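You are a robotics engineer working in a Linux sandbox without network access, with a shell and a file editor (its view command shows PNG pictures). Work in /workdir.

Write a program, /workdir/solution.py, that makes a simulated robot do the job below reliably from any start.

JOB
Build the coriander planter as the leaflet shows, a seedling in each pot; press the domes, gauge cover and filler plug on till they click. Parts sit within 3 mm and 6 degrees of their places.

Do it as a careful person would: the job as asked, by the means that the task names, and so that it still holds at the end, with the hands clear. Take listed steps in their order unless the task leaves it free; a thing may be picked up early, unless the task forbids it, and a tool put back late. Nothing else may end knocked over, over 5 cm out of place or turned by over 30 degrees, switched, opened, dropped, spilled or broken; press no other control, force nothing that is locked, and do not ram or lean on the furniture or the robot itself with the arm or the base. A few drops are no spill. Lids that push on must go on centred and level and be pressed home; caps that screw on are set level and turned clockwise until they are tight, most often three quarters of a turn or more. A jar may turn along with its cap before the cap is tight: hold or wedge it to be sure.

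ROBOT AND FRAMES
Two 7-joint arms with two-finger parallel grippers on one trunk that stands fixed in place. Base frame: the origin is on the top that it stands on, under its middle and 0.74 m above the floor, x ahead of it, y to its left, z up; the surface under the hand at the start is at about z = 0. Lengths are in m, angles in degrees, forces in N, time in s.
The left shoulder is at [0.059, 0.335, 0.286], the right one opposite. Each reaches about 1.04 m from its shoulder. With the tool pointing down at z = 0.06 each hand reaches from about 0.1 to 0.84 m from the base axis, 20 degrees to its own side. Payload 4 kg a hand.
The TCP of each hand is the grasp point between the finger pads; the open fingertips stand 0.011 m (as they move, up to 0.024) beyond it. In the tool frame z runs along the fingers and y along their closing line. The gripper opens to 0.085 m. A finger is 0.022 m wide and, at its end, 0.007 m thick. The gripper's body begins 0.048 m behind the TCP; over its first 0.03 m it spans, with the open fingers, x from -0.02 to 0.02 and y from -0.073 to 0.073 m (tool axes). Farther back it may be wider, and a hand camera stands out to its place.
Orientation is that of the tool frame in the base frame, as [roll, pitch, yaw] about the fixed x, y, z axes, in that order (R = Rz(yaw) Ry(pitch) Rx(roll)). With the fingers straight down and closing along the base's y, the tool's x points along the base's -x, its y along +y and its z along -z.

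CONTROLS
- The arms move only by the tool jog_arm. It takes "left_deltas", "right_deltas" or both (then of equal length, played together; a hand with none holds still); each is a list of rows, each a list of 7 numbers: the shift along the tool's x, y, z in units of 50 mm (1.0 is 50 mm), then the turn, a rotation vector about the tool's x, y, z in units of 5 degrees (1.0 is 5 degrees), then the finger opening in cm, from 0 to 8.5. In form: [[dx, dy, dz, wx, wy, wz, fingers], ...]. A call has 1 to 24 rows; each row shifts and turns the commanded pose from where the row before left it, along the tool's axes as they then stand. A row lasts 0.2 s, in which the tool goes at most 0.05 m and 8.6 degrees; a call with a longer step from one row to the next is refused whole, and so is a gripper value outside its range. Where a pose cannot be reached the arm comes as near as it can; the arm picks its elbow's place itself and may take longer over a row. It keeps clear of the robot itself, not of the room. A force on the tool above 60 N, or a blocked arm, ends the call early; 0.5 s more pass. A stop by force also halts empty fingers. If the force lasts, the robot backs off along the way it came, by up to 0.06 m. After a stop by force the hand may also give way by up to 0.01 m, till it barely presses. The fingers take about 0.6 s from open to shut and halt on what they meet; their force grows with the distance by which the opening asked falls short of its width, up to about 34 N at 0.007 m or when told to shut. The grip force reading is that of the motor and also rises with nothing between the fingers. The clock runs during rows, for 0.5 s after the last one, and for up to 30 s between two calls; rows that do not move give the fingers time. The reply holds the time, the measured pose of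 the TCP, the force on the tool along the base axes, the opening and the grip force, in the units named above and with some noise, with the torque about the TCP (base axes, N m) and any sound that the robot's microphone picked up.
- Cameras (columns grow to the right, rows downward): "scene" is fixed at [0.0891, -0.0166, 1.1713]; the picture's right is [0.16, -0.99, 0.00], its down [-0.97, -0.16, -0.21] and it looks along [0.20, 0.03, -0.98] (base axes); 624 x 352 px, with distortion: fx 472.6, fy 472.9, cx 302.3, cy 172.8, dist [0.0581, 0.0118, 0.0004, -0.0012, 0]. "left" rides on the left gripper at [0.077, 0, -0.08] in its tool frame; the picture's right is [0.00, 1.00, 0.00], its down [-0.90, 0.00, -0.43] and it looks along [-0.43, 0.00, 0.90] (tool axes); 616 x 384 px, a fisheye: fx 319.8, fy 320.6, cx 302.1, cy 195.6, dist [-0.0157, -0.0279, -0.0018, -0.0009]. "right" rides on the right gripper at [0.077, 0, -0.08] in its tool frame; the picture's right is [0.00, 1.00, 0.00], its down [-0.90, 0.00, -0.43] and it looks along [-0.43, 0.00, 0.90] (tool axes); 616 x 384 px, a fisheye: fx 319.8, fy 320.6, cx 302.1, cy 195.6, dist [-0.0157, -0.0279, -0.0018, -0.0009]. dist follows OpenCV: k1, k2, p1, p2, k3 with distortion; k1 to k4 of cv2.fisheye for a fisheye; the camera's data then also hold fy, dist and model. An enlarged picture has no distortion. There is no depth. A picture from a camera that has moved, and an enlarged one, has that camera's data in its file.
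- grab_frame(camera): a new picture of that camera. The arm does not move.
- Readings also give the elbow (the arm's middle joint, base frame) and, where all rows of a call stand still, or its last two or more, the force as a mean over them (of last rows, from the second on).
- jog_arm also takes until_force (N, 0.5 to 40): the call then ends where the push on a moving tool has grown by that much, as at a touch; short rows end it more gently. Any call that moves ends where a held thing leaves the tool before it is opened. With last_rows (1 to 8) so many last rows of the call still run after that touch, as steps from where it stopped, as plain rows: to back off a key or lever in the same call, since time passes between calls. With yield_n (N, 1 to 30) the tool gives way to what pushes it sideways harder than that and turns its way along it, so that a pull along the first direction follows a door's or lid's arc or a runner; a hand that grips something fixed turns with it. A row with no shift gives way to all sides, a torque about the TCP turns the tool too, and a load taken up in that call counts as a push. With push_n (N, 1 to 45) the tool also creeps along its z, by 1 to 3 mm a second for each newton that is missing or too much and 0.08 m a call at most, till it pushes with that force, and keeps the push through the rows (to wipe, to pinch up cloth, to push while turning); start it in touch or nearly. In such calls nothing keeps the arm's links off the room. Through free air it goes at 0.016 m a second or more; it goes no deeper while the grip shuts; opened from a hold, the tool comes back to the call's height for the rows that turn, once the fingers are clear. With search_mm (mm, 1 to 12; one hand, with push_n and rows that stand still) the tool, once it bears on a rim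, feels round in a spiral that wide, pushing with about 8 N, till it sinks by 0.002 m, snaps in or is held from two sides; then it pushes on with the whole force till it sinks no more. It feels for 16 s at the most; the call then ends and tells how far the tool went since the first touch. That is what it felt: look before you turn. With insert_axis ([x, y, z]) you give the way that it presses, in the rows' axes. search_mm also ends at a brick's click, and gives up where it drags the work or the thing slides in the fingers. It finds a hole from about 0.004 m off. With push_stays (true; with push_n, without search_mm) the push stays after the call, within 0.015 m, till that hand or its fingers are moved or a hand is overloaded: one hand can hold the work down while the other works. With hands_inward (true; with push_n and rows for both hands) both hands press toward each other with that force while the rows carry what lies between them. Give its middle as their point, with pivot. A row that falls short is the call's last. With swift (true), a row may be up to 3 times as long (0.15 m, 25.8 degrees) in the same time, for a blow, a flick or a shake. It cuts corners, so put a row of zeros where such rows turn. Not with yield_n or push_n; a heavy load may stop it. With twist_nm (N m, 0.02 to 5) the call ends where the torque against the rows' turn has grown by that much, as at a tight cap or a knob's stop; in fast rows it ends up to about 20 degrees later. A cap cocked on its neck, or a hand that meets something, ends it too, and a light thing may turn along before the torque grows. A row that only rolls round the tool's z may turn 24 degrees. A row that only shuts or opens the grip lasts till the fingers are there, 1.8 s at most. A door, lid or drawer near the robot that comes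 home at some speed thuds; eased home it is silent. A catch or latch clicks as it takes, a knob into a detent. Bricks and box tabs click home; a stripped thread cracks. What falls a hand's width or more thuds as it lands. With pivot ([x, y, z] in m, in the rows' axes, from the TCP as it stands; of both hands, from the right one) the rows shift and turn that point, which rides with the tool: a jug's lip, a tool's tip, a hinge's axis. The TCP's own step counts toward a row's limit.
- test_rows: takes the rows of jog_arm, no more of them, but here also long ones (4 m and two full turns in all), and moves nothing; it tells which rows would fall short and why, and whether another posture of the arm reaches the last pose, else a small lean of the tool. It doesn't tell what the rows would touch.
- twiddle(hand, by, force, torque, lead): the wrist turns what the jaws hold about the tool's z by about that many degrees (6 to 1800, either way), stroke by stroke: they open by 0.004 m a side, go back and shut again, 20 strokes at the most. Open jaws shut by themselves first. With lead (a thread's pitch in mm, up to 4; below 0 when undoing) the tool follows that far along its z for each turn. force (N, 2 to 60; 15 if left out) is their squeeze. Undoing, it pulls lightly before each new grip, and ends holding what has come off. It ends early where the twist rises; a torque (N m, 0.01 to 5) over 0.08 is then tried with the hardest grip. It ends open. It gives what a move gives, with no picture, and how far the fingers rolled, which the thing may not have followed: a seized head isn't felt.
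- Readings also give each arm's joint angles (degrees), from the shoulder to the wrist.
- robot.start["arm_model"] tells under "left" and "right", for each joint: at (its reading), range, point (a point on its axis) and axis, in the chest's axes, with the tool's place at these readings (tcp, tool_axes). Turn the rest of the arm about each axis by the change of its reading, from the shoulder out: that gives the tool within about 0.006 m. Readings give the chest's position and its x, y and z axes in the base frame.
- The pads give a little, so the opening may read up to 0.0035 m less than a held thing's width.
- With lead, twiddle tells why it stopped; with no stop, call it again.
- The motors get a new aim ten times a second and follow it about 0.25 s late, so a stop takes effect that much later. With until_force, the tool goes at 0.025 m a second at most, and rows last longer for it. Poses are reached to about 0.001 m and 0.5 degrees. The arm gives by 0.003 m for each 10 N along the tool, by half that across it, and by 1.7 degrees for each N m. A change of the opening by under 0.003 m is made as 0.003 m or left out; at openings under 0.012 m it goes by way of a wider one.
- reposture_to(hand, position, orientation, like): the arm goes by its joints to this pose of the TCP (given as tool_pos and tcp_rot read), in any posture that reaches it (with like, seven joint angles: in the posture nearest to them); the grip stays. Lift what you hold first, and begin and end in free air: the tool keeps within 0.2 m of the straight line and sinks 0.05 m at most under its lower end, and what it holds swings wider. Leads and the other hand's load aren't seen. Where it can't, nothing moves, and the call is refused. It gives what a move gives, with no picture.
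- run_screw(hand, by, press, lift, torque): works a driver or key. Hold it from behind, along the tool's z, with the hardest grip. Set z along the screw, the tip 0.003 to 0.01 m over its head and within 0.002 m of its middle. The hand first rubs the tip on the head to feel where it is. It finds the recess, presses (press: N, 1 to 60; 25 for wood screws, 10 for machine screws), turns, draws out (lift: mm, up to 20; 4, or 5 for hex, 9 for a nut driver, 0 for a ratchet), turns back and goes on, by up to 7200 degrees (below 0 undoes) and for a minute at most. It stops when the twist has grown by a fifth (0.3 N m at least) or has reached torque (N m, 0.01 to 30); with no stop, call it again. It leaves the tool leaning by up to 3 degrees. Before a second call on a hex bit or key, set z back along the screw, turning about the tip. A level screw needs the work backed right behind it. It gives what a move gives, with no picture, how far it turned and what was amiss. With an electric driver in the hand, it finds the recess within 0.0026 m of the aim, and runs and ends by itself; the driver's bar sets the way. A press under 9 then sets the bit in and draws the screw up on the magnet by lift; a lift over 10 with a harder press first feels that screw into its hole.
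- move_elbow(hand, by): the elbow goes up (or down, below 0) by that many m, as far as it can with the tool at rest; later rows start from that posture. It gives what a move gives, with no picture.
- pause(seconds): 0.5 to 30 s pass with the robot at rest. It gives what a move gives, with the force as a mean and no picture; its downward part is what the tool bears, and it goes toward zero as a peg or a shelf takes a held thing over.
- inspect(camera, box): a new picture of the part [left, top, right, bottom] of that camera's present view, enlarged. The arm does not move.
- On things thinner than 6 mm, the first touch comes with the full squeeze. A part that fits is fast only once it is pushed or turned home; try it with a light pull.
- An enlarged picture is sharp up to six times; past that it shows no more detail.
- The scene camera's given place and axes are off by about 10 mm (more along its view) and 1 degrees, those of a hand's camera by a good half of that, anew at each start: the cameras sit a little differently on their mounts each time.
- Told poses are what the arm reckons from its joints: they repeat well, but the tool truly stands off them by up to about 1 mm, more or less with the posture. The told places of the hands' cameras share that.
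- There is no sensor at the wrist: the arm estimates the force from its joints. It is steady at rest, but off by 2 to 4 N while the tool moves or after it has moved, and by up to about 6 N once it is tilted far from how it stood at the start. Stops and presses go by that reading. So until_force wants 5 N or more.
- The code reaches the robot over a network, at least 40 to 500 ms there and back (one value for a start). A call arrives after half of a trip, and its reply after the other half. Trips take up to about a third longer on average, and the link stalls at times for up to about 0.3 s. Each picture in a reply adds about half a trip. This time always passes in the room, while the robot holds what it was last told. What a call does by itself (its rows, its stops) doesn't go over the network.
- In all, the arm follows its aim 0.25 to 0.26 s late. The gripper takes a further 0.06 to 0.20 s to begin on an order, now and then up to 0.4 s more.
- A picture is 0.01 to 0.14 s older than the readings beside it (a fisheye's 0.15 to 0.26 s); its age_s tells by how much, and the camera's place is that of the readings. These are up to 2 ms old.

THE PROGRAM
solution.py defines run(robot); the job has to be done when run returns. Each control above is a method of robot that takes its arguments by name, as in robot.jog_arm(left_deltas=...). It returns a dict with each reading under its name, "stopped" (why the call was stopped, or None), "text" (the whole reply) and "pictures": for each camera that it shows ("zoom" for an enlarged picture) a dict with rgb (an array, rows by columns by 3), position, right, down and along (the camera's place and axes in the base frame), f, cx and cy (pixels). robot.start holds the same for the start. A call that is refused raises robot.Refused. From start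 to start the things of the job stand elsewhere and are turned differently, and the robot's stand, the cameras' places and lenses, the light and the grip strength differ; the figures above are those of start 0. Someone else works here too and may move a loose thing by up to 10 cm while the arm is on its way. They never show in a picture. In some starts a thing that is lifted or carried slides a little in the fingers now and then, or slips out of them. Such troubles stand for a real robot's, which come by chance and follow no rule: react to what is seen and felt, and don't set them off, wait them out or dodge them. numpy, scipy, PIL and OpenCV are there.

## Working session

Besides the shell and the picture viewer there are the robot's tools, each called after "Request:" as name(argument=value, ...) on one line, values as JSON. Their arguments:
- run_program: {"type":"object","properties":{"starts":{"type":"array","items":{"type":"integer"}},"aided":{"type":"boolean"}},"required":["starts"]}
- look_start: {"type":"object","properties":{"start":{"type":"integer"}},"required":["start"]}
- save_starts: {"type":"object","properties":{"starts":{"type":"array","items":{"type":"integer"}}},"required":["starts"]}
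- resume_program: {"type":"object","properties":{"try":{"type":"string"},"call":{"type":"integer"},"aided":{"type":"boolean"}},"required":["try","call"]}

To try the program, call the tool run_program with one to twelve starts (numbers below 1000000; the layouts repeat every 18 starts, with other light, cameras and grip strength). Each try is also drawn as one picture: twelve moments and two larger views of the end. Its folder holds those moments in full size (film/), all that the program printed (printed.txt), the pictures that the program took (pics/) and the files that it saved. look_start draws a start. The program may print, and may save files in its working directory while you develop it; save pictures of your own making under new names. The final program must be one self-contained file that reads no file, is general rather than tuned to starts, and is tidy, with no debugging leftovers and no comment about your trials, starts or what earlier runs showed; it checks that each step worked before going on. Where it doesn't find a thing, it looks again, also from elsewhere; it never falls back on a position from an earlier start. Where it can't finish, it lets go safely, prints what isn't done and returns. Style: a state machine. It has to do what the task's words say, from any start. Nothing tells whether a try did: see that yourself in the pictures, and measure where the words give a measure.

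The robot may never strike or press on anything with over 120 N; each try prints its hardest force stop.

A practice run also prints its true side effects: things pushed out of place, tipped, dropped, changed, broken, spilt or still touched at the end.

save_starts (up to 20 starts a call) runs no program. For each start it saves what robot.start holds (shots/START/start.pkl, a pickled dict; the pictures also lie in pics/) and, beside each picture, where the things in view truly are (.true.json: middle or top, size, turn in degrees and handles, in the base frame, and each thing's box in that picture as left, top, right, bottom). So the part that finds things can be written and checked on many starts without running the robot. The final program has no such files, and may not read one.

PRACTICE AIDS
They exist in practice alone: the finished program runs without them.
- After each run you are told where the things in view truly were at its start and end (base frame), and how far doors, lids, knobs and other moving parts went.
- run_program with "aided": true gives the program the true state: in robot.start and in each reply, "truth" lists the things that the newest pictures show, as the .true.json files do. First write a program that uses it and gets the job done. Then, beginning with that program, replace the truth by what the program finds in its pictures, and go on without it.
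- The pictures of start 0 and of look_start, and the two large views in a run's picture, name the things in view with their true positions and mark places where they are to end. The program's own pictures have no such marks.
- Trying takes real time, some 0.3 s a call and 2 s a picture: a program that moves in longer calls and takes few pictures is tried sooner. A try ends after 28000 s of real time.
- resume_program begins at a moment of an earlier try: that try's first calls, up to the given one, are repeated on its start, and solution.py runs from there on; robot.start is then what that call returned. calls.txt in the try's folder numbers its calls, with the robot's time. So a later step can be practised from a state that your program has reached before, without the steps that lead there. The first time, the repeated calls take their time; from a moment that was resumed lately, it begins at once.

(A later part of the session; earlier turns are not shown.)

View /workdir/tmp/m.jpg

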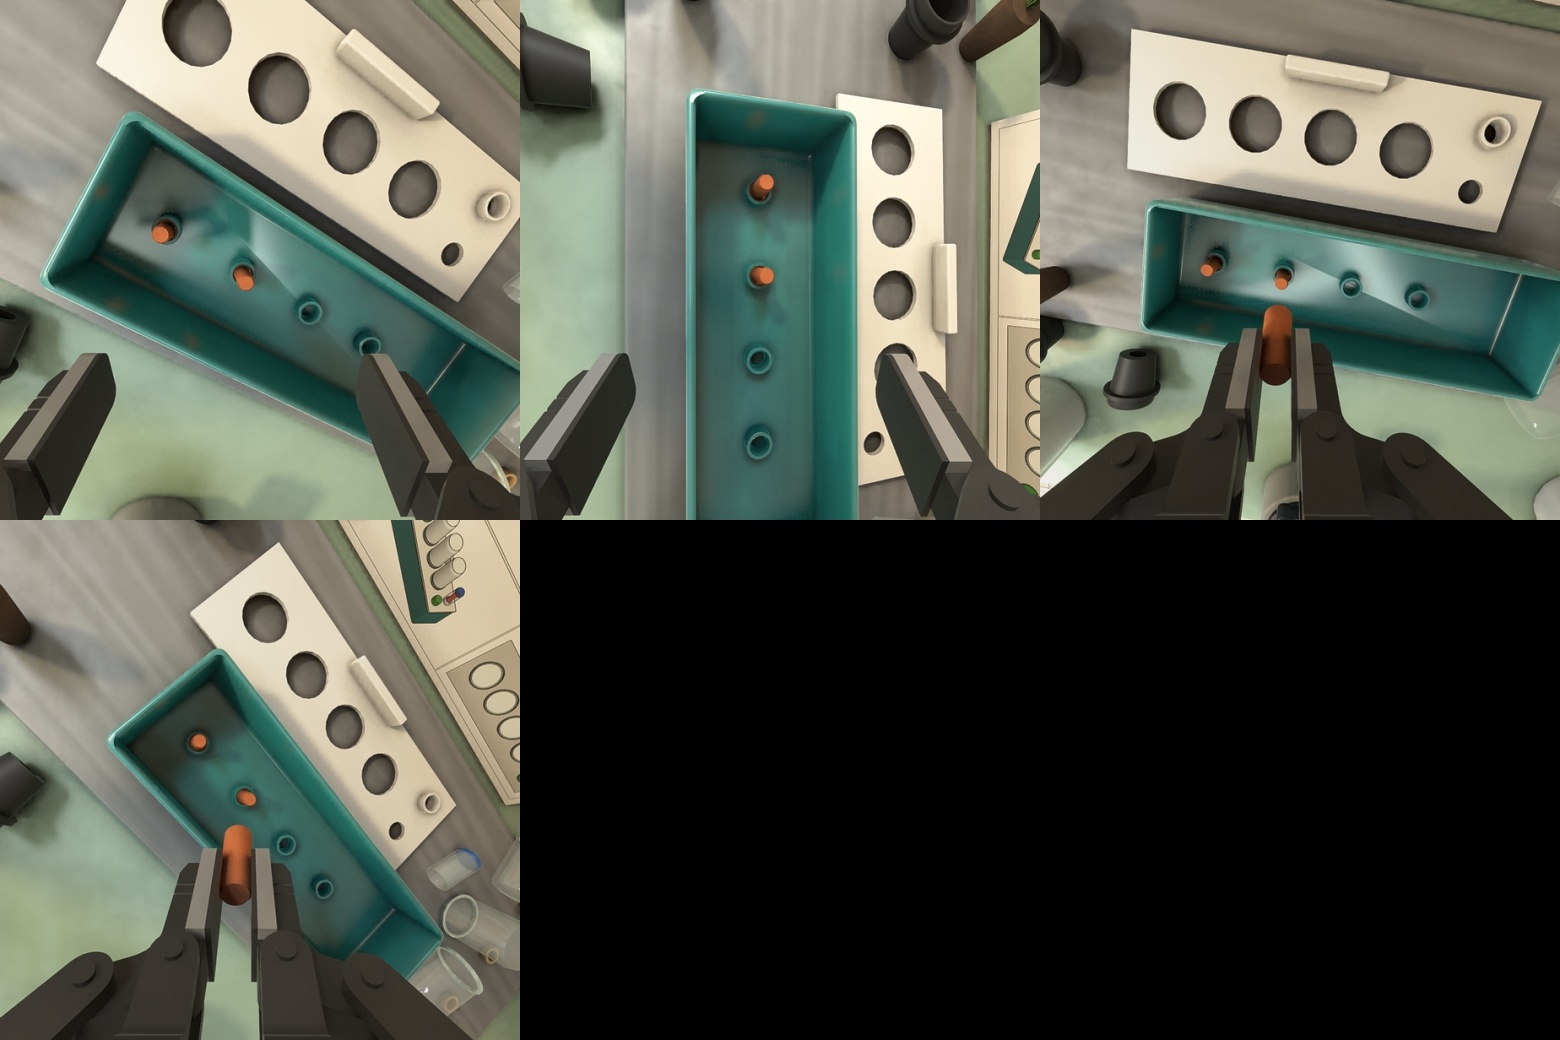

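```bash
cd /workdir && ls && wc -l src/*.py && cat src/h_job.py
```

```text
S.py
S_old1.py
build.py
cal1.py
cal5.pkl
crop.py
dims.py
dome_stats.py
dome_stats2.py
e1.py
e2.py
e3.py
e4.py
ed.py
exp_holds.py
explore1.py
fake.py
ih.py
inhand.py
kin0.py
ld.py
lg.sh
lib0.py
m1.py
m2.py
m3.py
m4.py
mont.py
off.py
ov.py
pics
plan_test.py
pool.pkl
room.py
rp.py
runs
scenes
shots
slips.py
solution.py
src
src_old1
src_old2
src_old3
src_old4
src_old5
src_old6
src_old7
src_old8
start0
sv.py
t1.py
t10.py
t11.py
t12.py
t13.py
t14.py
t15.py
t16.py
t17.py
t18.py
t19.py
t2.py
t20.py
t21.py
t22.py
t23.py
t24.py
t25.py
t26.py
t27.py
t28.py
t3.py
t30.py
t31.py
t32.py
t33.py
t34.py
t35.py
t36.py
t37.py
t38.py
t39.py
t4.py
t40.py
t41.py
t42.py
t43.py
t44.py
t45.py
t46.py
t47.py
t48.py
t49.py
t5.py
t50.py
t51.py
t52.py
t53.py
t54.py
t55.py
t56.py
t57.py
t58.py
t59.py
t6.py
t60.py
t61.py
t62.py
t63.py
t64.py
t65.py
t66.py
t67.py
t68.py
t69.py
t7.py
t70.py
t71.py
t72.py
t73.py
t74.py
t75.py
t76.py
t77.py
t8.py
t9.py
tmp
top.py
x_debug.py
x_drop.py
x_probe.py
x_probe2.py
x_probe3.py
x_short.txt
x_survey.py
   116 src/a_geom.py
    96 src/b_kin.py
   129 src/c_shapes.py
   232 src/d_kinds.py
   293 src/e_vision.py
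   209 src/e_x_find.py
   459 src/f_arm.py
   184 src/g_grasp.py
   446 src/h_job.py
  2164 total


# ---------------------------------------------------------------- the job

State = Enum("State", "SURVEY CHOOSE SEARCH APPROACH REACH GRASP RESET CARRY INSERT PRESS VERIFY RECOVER DONE")

HOVER = 0.07
HOPELESS = 16
MOST_SETBACKS, MOST_TRIES, MOST_SWEEPS = 40, 16, 3
SURVEY_SPOTS = ((0.12, 0.40), (-0.11, 0.42), (-0.16, 0.14), (0.10, 0.14))


class Job:
    """The state machine: each state is a method that returns the next state."""

    def __init__(self, robot):
        self.scene = Scene()
        self.arms = [Arm(robot, hand, self.scene) for hand in HANDS]
        self.arms[0].other, self.arms[1].other = self.arms[::-1]
        self.arm, self.seat, self.part, self.views = self.arms[0], None, None, []
        self.taken, self.trouble, self.last_seen, self.sweep = None, None, {}, []
        self.setbacks, self.sweeps, self.misses, self.tries = 0, 0, 0, dict.fromkeys(self.scene.seats, 0)

    def run(self):
        state = State.SURVEY
        while state is not State.DONE:
            try:
                state = getattr(self, state.name.lower())()
            except Setback as setback:
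                self.trouble, self.setbacks = setback, self.setbacks + 1
                print(f"{state.name.lower()}: {setback}")
                state = State.RECOVER if self.setbacks < MOST_SETBACKS else State.DONE
        self.finish()

    def use(self, arm):
        self.arm = arm.other
        arm.other.park()
        self.arm = arm

    # Getting to know the table.

    def survey(self):
        views = []
        for arm in self.arms:
            self.use(arm)
            views += self.calibrate(arm)
            for x, y in SURVEY_SPOTS:
                views.append(arm.look_at(self.scene.board.pose.apply((x, y * arm.side, 0)), 0.44, (0, 12, 24)))
        take_stock(self.scene, views, *self.scene.table_top())
        self.seat = self.next_seat()
        return State.CHOOSE

    def calibrate(self, arm):
        """Finds board, leaflet, tank and deck, and from several views of them how the hand's camera sits; returns the views."""
        scene, aside = self.scene, 0.03 * self.setbacks * heading(130 * self.setbacks)
        views = [arm.look_at(np.array([0.36, y * arm.side, 0]) + aside, 0.44, (0, 12)) for y in (0.2, -0.03)]
        for x, z, yaw in ((0.38, 0.2, 100), (0.36, 0.28, 180), (0.38, 0.22, 260)):
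            arm.go_to_any([(0, [Pose(np.array([x, -0.04, z]) + aside, tool_down(yaw - 40 * arm.side))], None)], OPEN)
            views.append(arm.snap())
        tank, deck = calibrate(arm, views, [find_fixture(kind, views, np.array([0.36, 0]), 0.25, 0.012)[0] for kind in (TANK, DECK)])
        if scene.board is None:
            board = find_board(views, [tank, deck])
            scene.board, scene.leaflet, scene.seats[0].part, scene.loose = board, find_leaflet(views, board), tank, [deck]
        return views

    def look(self, point, distance, sides, without):
        """Looks at a point from one side or two."""
        self.views = []
        for leans in ((15, 30), (0, 15, 30))[-sides:]:
            self.views.append(self.arm.look_at(point, distance, leans, without, self.views))

    def look_round(self, point, sides=2):
        """Takes stock of what lies round a point."""
        point = point * (1, 1, 0) + UP * (self.scene.ground(point[None])[0] + 0.01)
        aimed_at = [part for part in self.scene.loose if np.linalg.norm((part.middle - point)[:2]) < 0.015]
        self.look(point, 0.3, sides, aimed_at)
        low, high = self.scene.table_top()
        take_stock(self.scene, self.views, np.maximum(point[:2] - 0.14, low), np.minimum(point[:2] + 0.14, high), aimed_at)

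    def find_planter(self):
        """Looks for the planter afresh; True if it has moved."""
        scene, carrier = self.scene, self.scene.carrier()
        self.look(carrier.middle, 0.34, 2, scene.fitted())
        found = find_again(carrier, self.views, scene.standing([carrier, scene.seats[0].part]), 0.7)
        moved = apart(found.pose, carrier.pose)[0] > 0.002
        scene.move_planter(found.pose @ carrier.pose.inverse())
        return moved

    def search(self):
        """Looks over the table spot by spot, beginning where such a part was last seen."""
        if not self.sweep:
            self.sweeps += 1
            if self.sweeps > MOST_SWEEPS:
                return State.DONE
            low, high = self.scene.table_top()
            spots = grid(low + 0.04 * (self.sweeps + 1), high - 0.03, 0.18, lambda spots: 0).reshape(-1, 3)
            hint = self.last_seen.get(self.seat.kind, self.scene.board.middle)
            self.sweep = [hint] + sorted(spots, key=lambda spot: np.linalg.norm(spot - hint) + 0.6 * (spot[1] * hint[1] < 0))
        spot = self.sweep.pop(0)
        self.use(self.arms[int(spot[1] < 0)])
        self.look_round(spot, min(self.sweeps, 2))
        return State.CHOOSE

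    # Picking a part.

    def choose(self):
        """Picks the part for the next seat; but first one that has strayed onto the planter, or else one that is in its way."""
        scene, seat = self.scene, self.next_seat()
        if seat is None:
            return State.DONE
        if seat is not self.seat:
            self.seat, self.sweep, self.sweeps, scene.awkward_spots = seat, [], 0, []
        scene.loose = [part for part in scene.loose if scene.wanted(part.kind)]
        parts = [part for part in scene.loose if part.kind is seat.kind]
        if not parts:
            return State.SEARCH
        self.tries[seat] += 1
        if self.tries[seat] > MOST_TRIES:
            return State.DONE
        strays = [part for part in scene.loose if near([bounds(scene.carrier())], part.middle, 0.03) and scene.is_over_planter(part.middle)]
        neighbours = [other for other in scene.loose if other not in parts and any(near(other.solids(), part.middle, 0.09) for part in parts)]
        neighbours = [other for other in neighbours if other.kind.round]
        best = self.easiest(strays) or self.easiest(parts, HOPELESS) or self.easiest(neighbours, HOPELESS) or self.easiest(parts)
        if best is None:
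            self.use(self.arms[int(parts[0].middle[1] < 0)])
            self.look_round(parts[0].middle)
            raise Setback(f"no {seat.kind.name} can be taken")
        arm, self.part = best
        self.use(arm)
        return State.APPROACH

    def next_seat(self):
        return next((seat for seat in self.scene.seats if seat.part is None), None)

    def options(self, part):
        """Each arm's ways to take the part, as (cost, stops, hold)."""
        clear = clear_holds(part, self.scene.standing([part]) + self.arm.guard + self.arm.other.guard, self.scene.floor())
        handover = {arm: REGRASP * (not self.serves(arm)) for arm in self.arms}
        stops = [[backed_off(hold.tool, HOVER), hold.tool, lifted(hold.tool, part)] for hold in clear]
        return {arm: [(hold.cost + cost * hold.is_from_above(part), way, hold) for hold, way in zip(clear, stops)]
                for arm, cost in handover.items()}

    def serves(self, arm):
        """Whether the arm reaches the present seat."""
        kind = self.seat.kind
        height = GRIPS[kind][1] + 20 if kind.round else 35
        return arm.reaches_down(self.seat.pose(height).p)[0]

    def easiest(self, parts, limit=np.inf):
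        """The arm and the part that go best together, at a cost under the limit; or None."""
        choices = []
        for part in parts:
            for arm, options in self.options(part).items():
                if options:
                    costs = arm.costs(options, OPEN, self.scene.solids() + arm.other.guard)
                    across = max(0, -arm.side * part.middle[1]) * 5
                    choices.append((costs.min() + across + 0.3 * (arm is not self.arm) + 10 * max(0, SURE - part.belief), arm, part))
        choices = [choice for choice in choices if choice[0] < limit]
        return min(choices, key=lambda choice: choice[0])[1:] if choices else None

    def approach(self):
        """Looks at the part from nearby, as it may have been moved."""
        kind, expected = self.part.kind, self.part.middle
        self.last_seen[kind], self.misses = expected, 0
        if self.part.perched:
            return State.REACH
        if kind is DECK:
            self.find_planter()
            self.look(expected, 0.38, 2, [self.part])
            self.part.pose = find_again(self.part, self.views, self.scene.standing([self.part])).pose
            return State.REACH
        self.look_round(expected)
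        found = [part for part in self.scene.loose if part.kind is kind and np.linalg.norm(part.middle - expected) < 0.025]
        if not found:
            return State.CHOOSE
        self.part = found[0]
        return State.REACH

    def reach(self):
        """Brings the open hand over the part."""
        arm, part = self.arm, self.part
        options = self.options(part)[arm]
        best = arm.first_reachable(options, OPEN)
        if best is None:
            arm.shunned += [stops[0] for _, stops, _ in options] * 3
            raise Setback(f"the {arm.hand} arm finds no way to the {part.kind.name}")
        route, stops, arm.hold = best
        arm.shunned.append(stops[0])
        arm.travel(route, OPEN)
        return State.GRASP

    def grasp(self):
        arm, part, scene = self.arm, self.part, self.scene
        hold = self.aim(arm.hold)
        if hold is None:
            self.count_miss(f"there is no room to take the {part.kind.name}")
            return State.REACH
        arm.opening = hold.opening
        arm.line(backed_off(hold.tool, HOVER - 0.015))
        if not arm.would_reach(hold.tool):
            raise Setback(f"the {part.kind.name} is out of reach this way")
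        if not arm.feel(hold.tool, 0.005, 9) or apart(arm.pose, hold.tool)[0] > 0.003:
            raise Setback(f"the hand met something on its way to the {part.kind.name}")
        arm.fingers(0)
        if not -0.003 - 0.08 * hold.width < arm.gap - hold.width < 0.0022:
            scene.mirages.append(part)
            raise Setback(f"the fingers missed the {part.kind.name}")
        scene.loose.remove(part)
        arm.shunned.pop()
        self.taken = part.kind
        arm.take(part, hold)
        arm.lift(lifted(arm.pose, part))
        if part.kind is self.seat.kind and hold.is_from_above(part) and self.serves(arm):
            return State.CARRY
        scene.awkward_spots.append(part.middle)
        return State.RESET

    def aim(self, planned):
        """The hold nearest to the planned one after a last look at the part; None if the part calls for another."""
        arm, part, scene = self.arm, self.part, self.scene
        view, solids = arm.snap(part.points()), scene.solids([part])
        self.views.append(view)
        fit = identify(part, self.views, scene.ground, solids)
        fit, = refine([Guess(fit, Pose(fit.middle, np.eye(3)), (1.5, 1.5, 0.7, 0, 0, 0))], [view], (3, 2, 1.2), solids)
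        share, amount = support(fit, [view], solids)
        if fit.belief < LIKELY - 0.1 or (share < 0.2 and amount > 0.3):
            scene.mirages.append(part)
            self.look_round(part.middle)
            raise Setback(f"the {part.kind.name} is not where it was seen")
        turned, part.pose = angle_between(fit.pose.axis, part.pose.axis) > 30, fit.pose
        alike = [(cost + apart(hold.tool, planned.tool)[1] / 2, stops, hold) for cost, stops, hold in self.options(part)[arm]
                 if apart(hold.tool, planned.tool)[1] < 25 and not turned]
        for _, stops, hold in sorted(alike, key=lambda option: option[0]):
            if arm.can_go_on(arm.q, [arm.pose] + stops, arm.obstacles()):
                return hold
        return None

    def count_miss(self, trouble):
        self.misses += 1
        if self.misses > 2:
            raise Setback(trouble)

    # Bringing it somewhere.

    def placings(self, goals, hover):
        """Options for putting the held part at any of the (cost, pose) goals with room to let go."""
        if not goals:
            return []
        arm = self.arm
        tools = [goal @ arm.load.pose.inverse() for _, goal in goals]
        rooms = hand_room(tools, arm.hold.width, arm.hold.width + 0.008, self.scene.standing() + arm.guard + arm.other.guard, self.scene.floor())
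        return [(cost + max(0, 0.012 - room) * 120, [tool.shifted(hover * UP), tool, backed_off(tool, HOVER)], goal)
                for (cost, goal), tool, room in zip(goals, tools, rooms) if room > 0.0005]

    def reset(self):
        """Stands the part on a free spot, or lays it there, so that it can be taken again in a better way."""
        arm, scene, kind = self.arm, self.scene, self.arm.load.kind
        if kind is DECK:
            goals = [(0, self.part.pose)]
        else:
            goals = [goal for way in set_down_bearings(arm.load, arm.hold.width) for goal in self.free_places(*way)]
        _, goal = arm.go_to_any(self.placings(goals, 0.05))
        arm.measure_load(arm.snap(arm.held().points()))
        arm.feel(arm.tool_for(goal.shifted(0.008 * UP)), 0.005, 7)
        arm.feel(arm.tool_for(goal.shifted(-0.004 * UP)), MM, 5)
        if arm.held().pose.p[2] > goal.p[2] + 0.009:
            arm.shunned.append(arm.tool_for(goal.shifted(0.05 * UP)))
            self.lift_clear()
            self.look_round(goal.p)
            raise Setback(f"the spot for the {kind.name} is not free")
        scene.loose.append(Thing(kind, goal, 1.0))
        self.taken = None
        arm.let_go(HOVER)
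        return State.CHOOSE

    def free_places(self, extra, R, height):
        """Poses in which to set the held part down with that bearing, each with a cost."""
        arm, scene, kind = self.arm, self.scene, self.arm.load.kind
        takers = [one for one in (arm, arm.other) if self.serves(one) or kind is not self.seat.kind] or self.arms
        spots = free_spots(scene, 0.01 + (GRIPS[kind][2] * MM if abs(R[2, 2]) > 0.8 else kind.height) / 2, arm, takers)
        goals = [(cost + extra, posed(kind, spot + height * UP, turn(UP, yaw) @ R).pose) for spot, cost in spots for yaw in range(0, 360, 20)]
        if goals and is_lying(Thing(kind, goals[0][1])):
            tools, width = [tool for _, goal in goals for tool in uprighting_tools(Thing(kind, goal))], GRIPS[kind][2] * MM
            options = [(0, [backed_off(tool, HOVER), tool], None) for tool in tools]
            later = np.min([one.costs(options, OPEN, scene.solids()) + (one is not arm) for one in self.arms], 0)
            later[hand_room(tools, width, width + 0.016, scene.standing(), []) < 0.008] = np.inf
            goals = [(cost + min(more, 2 * REGRASP), goal) for (cost, goal), more in zip(goals, later.reshape(-1, 2).min(1))]
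        return goals

    def carry(self):
        """Brings the part over its seat."""
        arm, seat, scene = self.arm, self.seat, self.scene
        goals = []
        for yaw in range(0, 360, 15) if seat.kind.round else [0]:
            goal = seat.pose(max(seat.aim, 0)) @ Pose(np.zeros(3), turn(UP, yaw))
            eye = (goal.shifted(seat.entry * MM * UP) @ arm.load.pose.inverse() @ arm.mount).p
            ring = seat.pose(seat.entry + 2).apply(circle(0, 0, 0, 20, 12))
            goals.append((2 * hidden(scene.standing(), ring, eye).mean(), goal))
        arm.go_to_any(self.placings(goals, (seat.free + 30) * MM))
        if seat.kind.round and self.locate_seat(arm.snap()) < 0.2:
            if self.find_planter():
                return State.CARRY
            arm.go_to_any(self.placings(goals, (seat.free + 30) * MM))
        arm.measure_load(arm.snap(arm.held().points()))
        if not arm.feel(arm.tool_for(seat.pose(seat.free + 12)), 0.005, 8):
            self.lift_clear()
            self.look_round(seat.pose().p)
            raise Setback(f"something is in the way of the {seat.kind.name}")
        self.misses = 0
        return State.INSERT

    def locate_seat(self, view):
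        """Corrects the planter's pose, and that of the pot that takes the part, from a view; returns the belief in it."""
        scene, host = self.scene, self.seat.host.part
        carrier, held = scene.carrier(), self.arm.held().solids() if self.arm.load else []
        solids = scene.standing([carrier, scene.seats[0].part]) + held
        fit, = refine([Guess(carrier, carrier.pose, (3, 3, 0.3, 0.1, 0.1, 0.7))], [view], (5, 3, 1.5, 1), solids)
        belief = support(fit, [view], solids)[0]
        if belief > 0.2:
            scene.move_planter(fit.pose @ carrier.pose.inverse())
        if host.kind.round:
            solids = scene.standing([host]) + held
            host.pose = refine([Guess(host, host.pose, (1, 1, 0.5, 0.3, 0.3, 0))], [view], (2, 1.2, 0.8), solids)[0].pose
        return belief

    def height(self):
        """How far the held part is above its seat, in mm."""
        return self.seat.pose().local(self.arm.held().pose.p)[2] / MM

    def insert(self):
        """Lines the part up by sight and lowers it by feel."""
        arm, seat = self.arm, self.seat
        if abs(self.height() - seat.entry - 10) > 3:
            arm.feel(arm.tool_for(seat.pose(seat.entry + 10)), 0.005, 7)
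        view = arm.snap()
        self.locate_seat(view)
        arm.measure_load(view, self.scene.standing(), SLIDES + SHOVES * bool(self.misses))
        if angle_between(arm.load.pose.axis, -UP) > 9:
            raise Setback(f"the {seat.kind.name} sits askew in the fingers")
        arm.feel(arm.tool_for(seat.pose(seat.entry + 3)), 0.003, 7)
        untouched = arm.feel(arm.tool_for(seat.pose(seat.aim)), 0.0015 if seat.entry < 20 else 0.003, 6)
        if self.height() > seat.jam:
            arm.push(12, 5, search_mm=4)
        if seat.clicks and arm.clicked:
            return State.PRESS
        if self.height() < (-3.5 if untouched else -7):
            return self.try_again("does not land")
        if self.height() > seat.jam:
            return self.try_again("does not go in")
        return State.PRESS if seat.clicks else self.release()

    def press(self):
        for force in (28, 40):
            self.arm.push(force, 12)
            if self.arm.clicked:
                return self.release()
        return self.try_again("does not click")

    def try_again(self, trouble):
        self.count_miss(f"the {self.seat.kind.name} {trouble}")
        self.arm.line(self.arm.pose.shifted(UP * max(self.seat.entry + 10 - self.height(), 4) * MM), 0.005)
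        return State.INSERT

    def release(self):
        self.seat.part = Thing(self.seat.kind, self.seat.pose())
        self.arm.let_go(HOVER)
        return State.VERIFY

    # Checking, and putting things right.

    def is_home(self, seat, views):
        kind, pose = seat.kind, seat.pose()
        solids = self.scene.standing([seat.part] + [seat.host.part] * (kind is DECK))
        fit, = refine([Guess(Thing(kind, pose), pose, (2, 2, 2, 2, 2, 0 if kind.round else 1))], views, (4, 2, 1.2), solids)
        seen = is_planted(seat.host.part, views) if kind is SEEDLING else support(fit, views, solids)[0] > 0.3
        return seen and (np.abs(pose.local(fit.pose.p)) / MM < (3.5, 3.5, 3)).all() and angle_between(fit.pose.axis, UP) < 6

    def verify(self):
        seat = self.seat
        if not (self.is_home(seat, [self.arm.snap()]) or self.arm.clicked):
            self.look(seat.part.middle, 0.24, 2, [seat.part])
            if seat.kind.round:
                self.locate_seat(self.views[-1])
            if not self.is_home(seat, self.views):
                seat.part = None
                raise Setback(f"the {seat.kind.name} is not home")
        self.taken = None
        return State.CHOOSE

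    def lift_clear(self):
        self.arm.withdraw(UP * np.clip(0.27 - self.arm.pose.p[2], 0.001, 0.09))

    def recover(self):
        """Frees the hand, sees whether a bump has moved the planter, and looks for a part that has got away."""
        arm, scene, point = self.arm, self.scene, self.arm.pose.p
        if arm.load:
            self.lift_clear()
        elif point[2] < 0.25:
            arm.fingers(min(OPEN, arm.gap + 0.012))
            arm.withdraw(-0.05 * arm.pose.axis)
        if self.seat is None and not scene.seats[1].part:
            return State.SURVEY
        if isinstance(self.trouble, Bump) and near([bounds(scene.carrier())], point, 0.2):
            with suppress(Setback):
                self.find_planter()
        if arm.load:
            return State.RESET
        if self.taken and self.seat.part is None:
            kind, self.taken, self.sweep = self.taken, None, []
            self.look_for_lost(kind, point)
        return State.VERIFY if self.taken else State.CHOOSE

    def look_for_lost(self, kind, point):
        """Looks for a part that has left the fingers about here: in the seats below, where it may have fallen home, and lying about."""
        scene, self.last_seen[kind] = self.scene, point
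        seats = [seat for seat in scene.seats if seat.kind is kind is self.seat.kind and seat.part is None
                 and np.linalg.norm((point - seat.pose().p)[:2]) < 0.08]
        if kind is DECK:
            scene.loose.append(Thing(DECK, seats[0].pose() if seats else self.part.pose, 1.0))
            return
        for seat in sorted(seats, key=lambda seat: np.linalg.norm(point - seat.pose().p)):
            self.look(seat.pose(kind.height / MM / 2).p, 0.24, 2, [])
            if kind is SEEDLING and self.is_home(seat, self.views):
                seat.part = Thing(kind, seat.pose())
                return
            perched = find_perched(seat, self.views, scene)
            if perched and (kind is not SEEDLING or is_planted(seat.host.part, self.views)):
                scene.loose.append(perched)
                return
        self.look_round(point)

    def finish(self):
        """Sets down what is still held, lifts both hands clear and tells what is not done."""
        for arm in self.arms:
            with suppress(Setback):
                if arm.load:
                    arm.feel(arm.pose.shifted(-UP * arm.pose.p[2]), 0.005, 6)
                    arm.let_go(HOVER)
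            with suppress(Setback):
                arm.park()
        left = [seat.kind.name for seat in self.scene.seats if seat.part is None]
        print("Not fitted: " + ", ".join(left) if left else "The planter is built.")


def run(robot):
    Job(robot).run()
```

```bash
cd /workdir && cat src/e_x_find.py
```

```text
# ---------------------------------------------------------------- finding things

LIKELY, SURE = 0.41, 0.62
CLEAR = {TANK: 0.3, DECK: 0.5}
MISTAKABLE_TURNS = {PLUG: range(0, 360, 45), POT: range(0, 360, 45), DOME: (0, 15, 165, 180, 195, 345), COVER: (0, 180)}


def bearings_of(kind):
    """The ways in which a part may rest: standing, and lying."""
    pitch, height = LYING[kind]
    return [[(np.eye(3), kind.height / 2)] + [(turn(EY, 180), kind.height / 2)] * (kind in FLAT_TOPPED),
            [(turn(UP, a) @ turn(EY, pitch), height) for a in range(0, 180 if kind is WICK else 360, 10 if kind.faint else 15)]]


def is_lying(thing):
    return bool(abs(thing.pose.axis[2]) < 0.8)


def air_under(thing, ground):
    skin = thing.pose.apply(thing.kind.skin)
    return (skin[:, 2] - ground(skin)).min()


def resting(thing, ground):
    """The part set down on the ground under it, as a guess."""
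    kind, axis = thing.kind, thing.pose.axis
    if thing.perched:
        return Guess(thing, thing.pose, (3, 3, 5, 6, 6, 0))
    if not kind.round:
        return Guess(thing, thing.pose, (20, 20, 0.7, 0.2, 0.2, 5))
    if is_lying(thing):
        if np.ptp(ground(thing.pose.apply(kind.skin))) > MM:
            tipped = [posed(kind, thing.middle, R @ thing.pose.R) for R in turn(unit(np.cross(UP, axis)), np.arange(-20, 21, 2.0))]
            thing = max(tipped, key=lambda one: air_under(one, ground))
        over, spread = air_under(thing, ground) + (kind is not WICK) * MM, (20, 20, 3, 0, 8, 30)
    else:
        thing, spread = posed(kind, thing.middle, np.eye(3) if axis[2] > 0 else turn(EY, 180)), (20, 20, 0.7, 0.3, 0.3, 0)
        over = thing.middle[2] - kind.height / 2 - ground(thing.middle[None])[0]
    thing = Thing(kind, thing.pose.shifted(-UP * over))
    return Guess(thing, Pose(thing.middle, turn(UP, heading_of(axis))), spread)


def fit_resting(thing, views, ground, solids):
    """The part fitted to the views, with the belief that they give."""
    views = [view for view in views if view.frames(thing.middle, -20)]
    solids, fits = near(solids, thing.middle, 0.15), []
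    at_edge = thing.kind.round and np.ptp([ground(thing.points(), inset) for inset in (0.006, -0.006)]) > MM
    for inset in (0.003, -0.003) if at_edge else (0,):
        fit = thing
        for windows in ((8, 5), (3, 2, 1.5)):
            fit, = refine([resting(fit, partial(ground, inset=inset))], views, windows, solids)
        share, amount = support(fit, views, solids, 0.42)
        usual = fit.pose.axis[2] > (0.8 if fit.kind is PLUG else -0.8)
        fits.append(replace(fit, belief=share * min(1.0, 0.4 + amount) * (1.0 if usual else 0.88)))
    return likeliest(fits)


def likeliest(things):
    return max(things, key=lambda thing: thing.belief)


def look_alikes(guess):
    """Other ways of resting that look much like the guess."""
    kind, pitch, towards = guess.kind, LYING[guess.kind][0], heading_of(guess.pose.axis)
    lying = [turn(UP, towards + by) @ turn(EY, pitch) for by in MISTAKABLE_TURNS.get(kind, (0,))]
    upright = [R for R, _ in bearings_of(kind)[0]]
    ways = lying + upright if kind is PLUG else lying if is_lying(guess) else upright
    return [posed(kind, guess.middle, R) for R in ways if angle_between(R[:, 2], guess.pose.axis) > 4]


def identify(guess, views, ground, solids):
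    """The part fitted to the views in the way of resting that suits them best."""
    fit = fit_resting(guess, views, ground, solids)
    others = look_alikes(guess) if guess.kind.round and 0.15 < fit.belief < 0.85 else []
    return likeliest([fit] + [fit_resting(other, views, ground, solids) for other in others])


def near(solids, point, distance):
    return [solid for solid in solids if solid.distance(point[None])[0] < distance]


def overlap(thing, solids):
    """Whether the part would reach well into any of the solids."""
    core = thing.middle + (thing.pose.apply(thing.kind.skin) - thing.middle) * 0.5
    return clearance(solids, np.c_[core, np.zeros(len(core))]) < 0


def in_plain_view(thing, views, solids):
    points = thing.points()
    return any((view.frames(points, 5) & ~hidden(view.blockers + solids, points + 0.02 * unit(view.camera.p - points), view.camera.p)).mean() > 0.85
               for view in views)


def take_stock(scene, views, low, high, aimed_at=()):
    """Brings the list of loose parts up to date between two corners, from views of that area."""
    doubted = [part for part in scene.loose if part.kind.round and ((part.middle[:2] > low) & (part.middle[:2] < high)).all()
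               and (part in aimed_at or in_plain_view(part, views, scene.standing([part])))]
    found = [identify(part, views, scene.ground, scene.solids([part])) for part in doubted]
    scene.loose = [part for part in scene.loose if part not in doubted]
    solids, taken = scene.solids(), scene.standing(holders=False)
    masked = [(view, view.free_ground(taken)) for view in views]
    barred = {kind: [bounds(scene.leaflet)] + [bounds(scene.seats[0].part)] * (kind is not WICK) for kind in LYING}
    for kind in LYING:
        if scene.wanted(kind):
            step = 0.003 if kind.faint else 0.005
            spots = grid(low, high, step, scene.ground)
            probes = np.insert(spots + 0.014 * UP, 3, 0.005, -1)[:, :, None]
            spots[clearance(taken + barred[kind], probes) < 0, 2] = -1
            guesses = search(kind, masked, spots, step, bearings_of(kind), 2 + min(2 * scene.wanted(kind), len(views)))
            found += [identify(guess, views, scene.ground, solids) for guess in guesses]
    for part in found:
        part.belief -= 0.12 * sum(other.kind is part.kind and np.linalg.norm(other.middle - part.middle) < 0.015 for other in scene.mirages)
    for part in sorted(found, key=lambda part: -part.belief):
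        missing = sum(other.kind is part.kind for other in scene.loose) < scene.wanted(part.kind)
        if part.belief > (LIKELY if missing else SURE) and (part.perched or not overlap(part, taken + barred[part.kind])):
            scene.loose.append(part)
            taken = taken + part.solids()


def find_perched(seat, views, scene):
    """The part that has stopped part way in the seat, or None."""
    leans = [np.eye(3)] + [turn(heading(towards), 15) for towards in range(0, 360, 60)]
    guesses = [Thing(seat.kind, seat.pose(above) @ Pose(np.zeros(3), lean), perched=True)
               for above in np.arange(0, seat.entry + 4, 8) for lean in leans]
    best = likeliest(fit_resting(guess, views, scene.ground, scene.standing()) for guess in guesses)
    return best if best.belief > LIKELY + 0.05 else None


def mouth_shade(pot, view):
    """How bright a pot's mouth is beside its rim; NaN if the view does not show it."""
    mouth, rim = (pot.pose.apply(points) for points in (np.vstack([circle(0, 0, 58, r, 12) for r in (4, 8, 12)]), circle(0, 0, 51, 21.5)))
    shown = view.frames(mouth, 3) & ~hidden(view.blockers, mouth, view.camera.p)
    inside, around = (np.median(sample(view.image, view.project(points)[None]).max(-1)) for points in (mouth, rim))
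    return inside / around if shown.mean() > 0.8 else np.nan


def is_planted(pot, views):
    """Whether the views show something in the pot's mouth, which is much darker than its rim when empty."""
    return any(mouth_shade(pot, view) > 0.72 for view in views)


def find_fixture(kind, views, middle, reach, height, solids=(), yaws=range(0, 360, 6)):
    """The likeliest few rough poses of the board, the leaflet, the tank or the deck, from a search round a point."""
    masked = [(view, view.free_ground(list(solids))) for view in views]
    bearings = [(turn(UP, yaw), kind.height / 2) for yaw in yaws]
    found = search(kind, masked, grid(middle[:2] - reach, middle[:2] + reach, 0.01, lambda spots: height), 0.01, [bearings], 3)
    if not found:
        raise Setback(f"the {kind.name} is not in view")
    return found


def level_guess(thing, spread=20):
    return Guess(thing, thing.pose, (spread, spread, 0.05, 0.03, 0.03, spread / 4))


def best_fit(kind, poses, views, solids=()):
    """The tank or the deck, fitted from the best of the poses; as shading inside a rim misleads, fits are begun all round each."""
    rough = [refine([level_guess(Thing(kind, pose))], views, (20, 12, 7, 4), solids)[0].pose for pose in poses]
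    starts = poses[:1] + [pose.nudged(np.array([x, y, 0, 0, 0, 0]) * MM) for pose in rough for x in (0, 3, -3) for y in (0, 3, -3)]
    fits = [refine([level_guess(Thing(kind, pose), 5)], views, (2.5, 1.5, 1.5), solids)[0] for pose in starts]
    return likeliest(replace(fit, belief=support(fit, views, solids)[0]) for fit in fits)


def right_way_round(thing, views):
    """The tank or the deck as it is, or end for end about its own middle or that of its stations."""
    ways = [Pose(2 * about * MM * EX, turn(UP, 180)) for about in (0, np.mean(STATIONS))]
    return best_fit(thing.kind, [thing.pose] + [thing.pose @ way for way in ways], views)


def find_again(thing, views, solids, strictness=1.0):
    """The tank or the deck fitted to the views, also if it has been moved."""
    yaws = heading_of(thing.pose.R[:, 0]) + np.arange(-60, 61, 5)
    moved = find_fixture(thing.kind, views, thing.middle, 0.14, thing.pose.p[2], solids, yaws)
    fit = best_fit(thing.kind, [one.pose for one in [thing] + moved], views, solids)
    if fit.belief < CLEAR[thing.kind] * strictness:
        raise Setback(f"the {thing.kind.name} is not seen clearly")
    return fit


def calibrate(arm, views, fixtures):
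    """Finds how the hand's camera sits, and the fixtures' poses with it."""
    for windows in ((20, 12, 7, 4, 2), (12, 7, 4, 2, 1.5), (4, 2, 1.5, 1.5)):
        fixtures = refine([level_guess(fixture) for fixture in fixtures], views, windows, calibrating=arm)
        fixtures = [right_way_round(fixture, views) for fixture in fixtures]
    if any(fixture.belief < CLEAR[fixture.kind] for fixture in fixtures):
        arm.correction = np.zeros(6)
        raise Setback("the tank and the deck are not seen clearly")
    return fixtures


def bounds(thing):
    """A box round the whole of a thing."""
    points = np.vstack([piece.points for piece in thing.kind.pieces])
    return box(*np.stack([points.min(0), points.max(0)], 1) / MM).moved(thing.pose)


def find_board(views, fixtures):
    """The board under the tank and the deck."""
    solids = [bounds(fixture).grown(0.012) for fixture in fixtures]
    board = find_fixture(BOARD, views, np.mean([fixture.middle for fixture in fixtures], 0), 0.11, 0, solids, range(-6, 7, 2))[0]
    return refine([level_guess(board)], views, (15, 8, 4, 2), solids)[0]


def find_leaflet(views, board):
    """The leaflet, which leans on its stand beyond the board."""
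    leaflet = find_fixture(LEAFLET, views, board.pose.apply(0.2 * EX), 0.15, 0, yaws=range(-12, 13, 3))[0]
    return refine([level_guess(leaflet)], views, (15, 8, 4, 2))[0]
```

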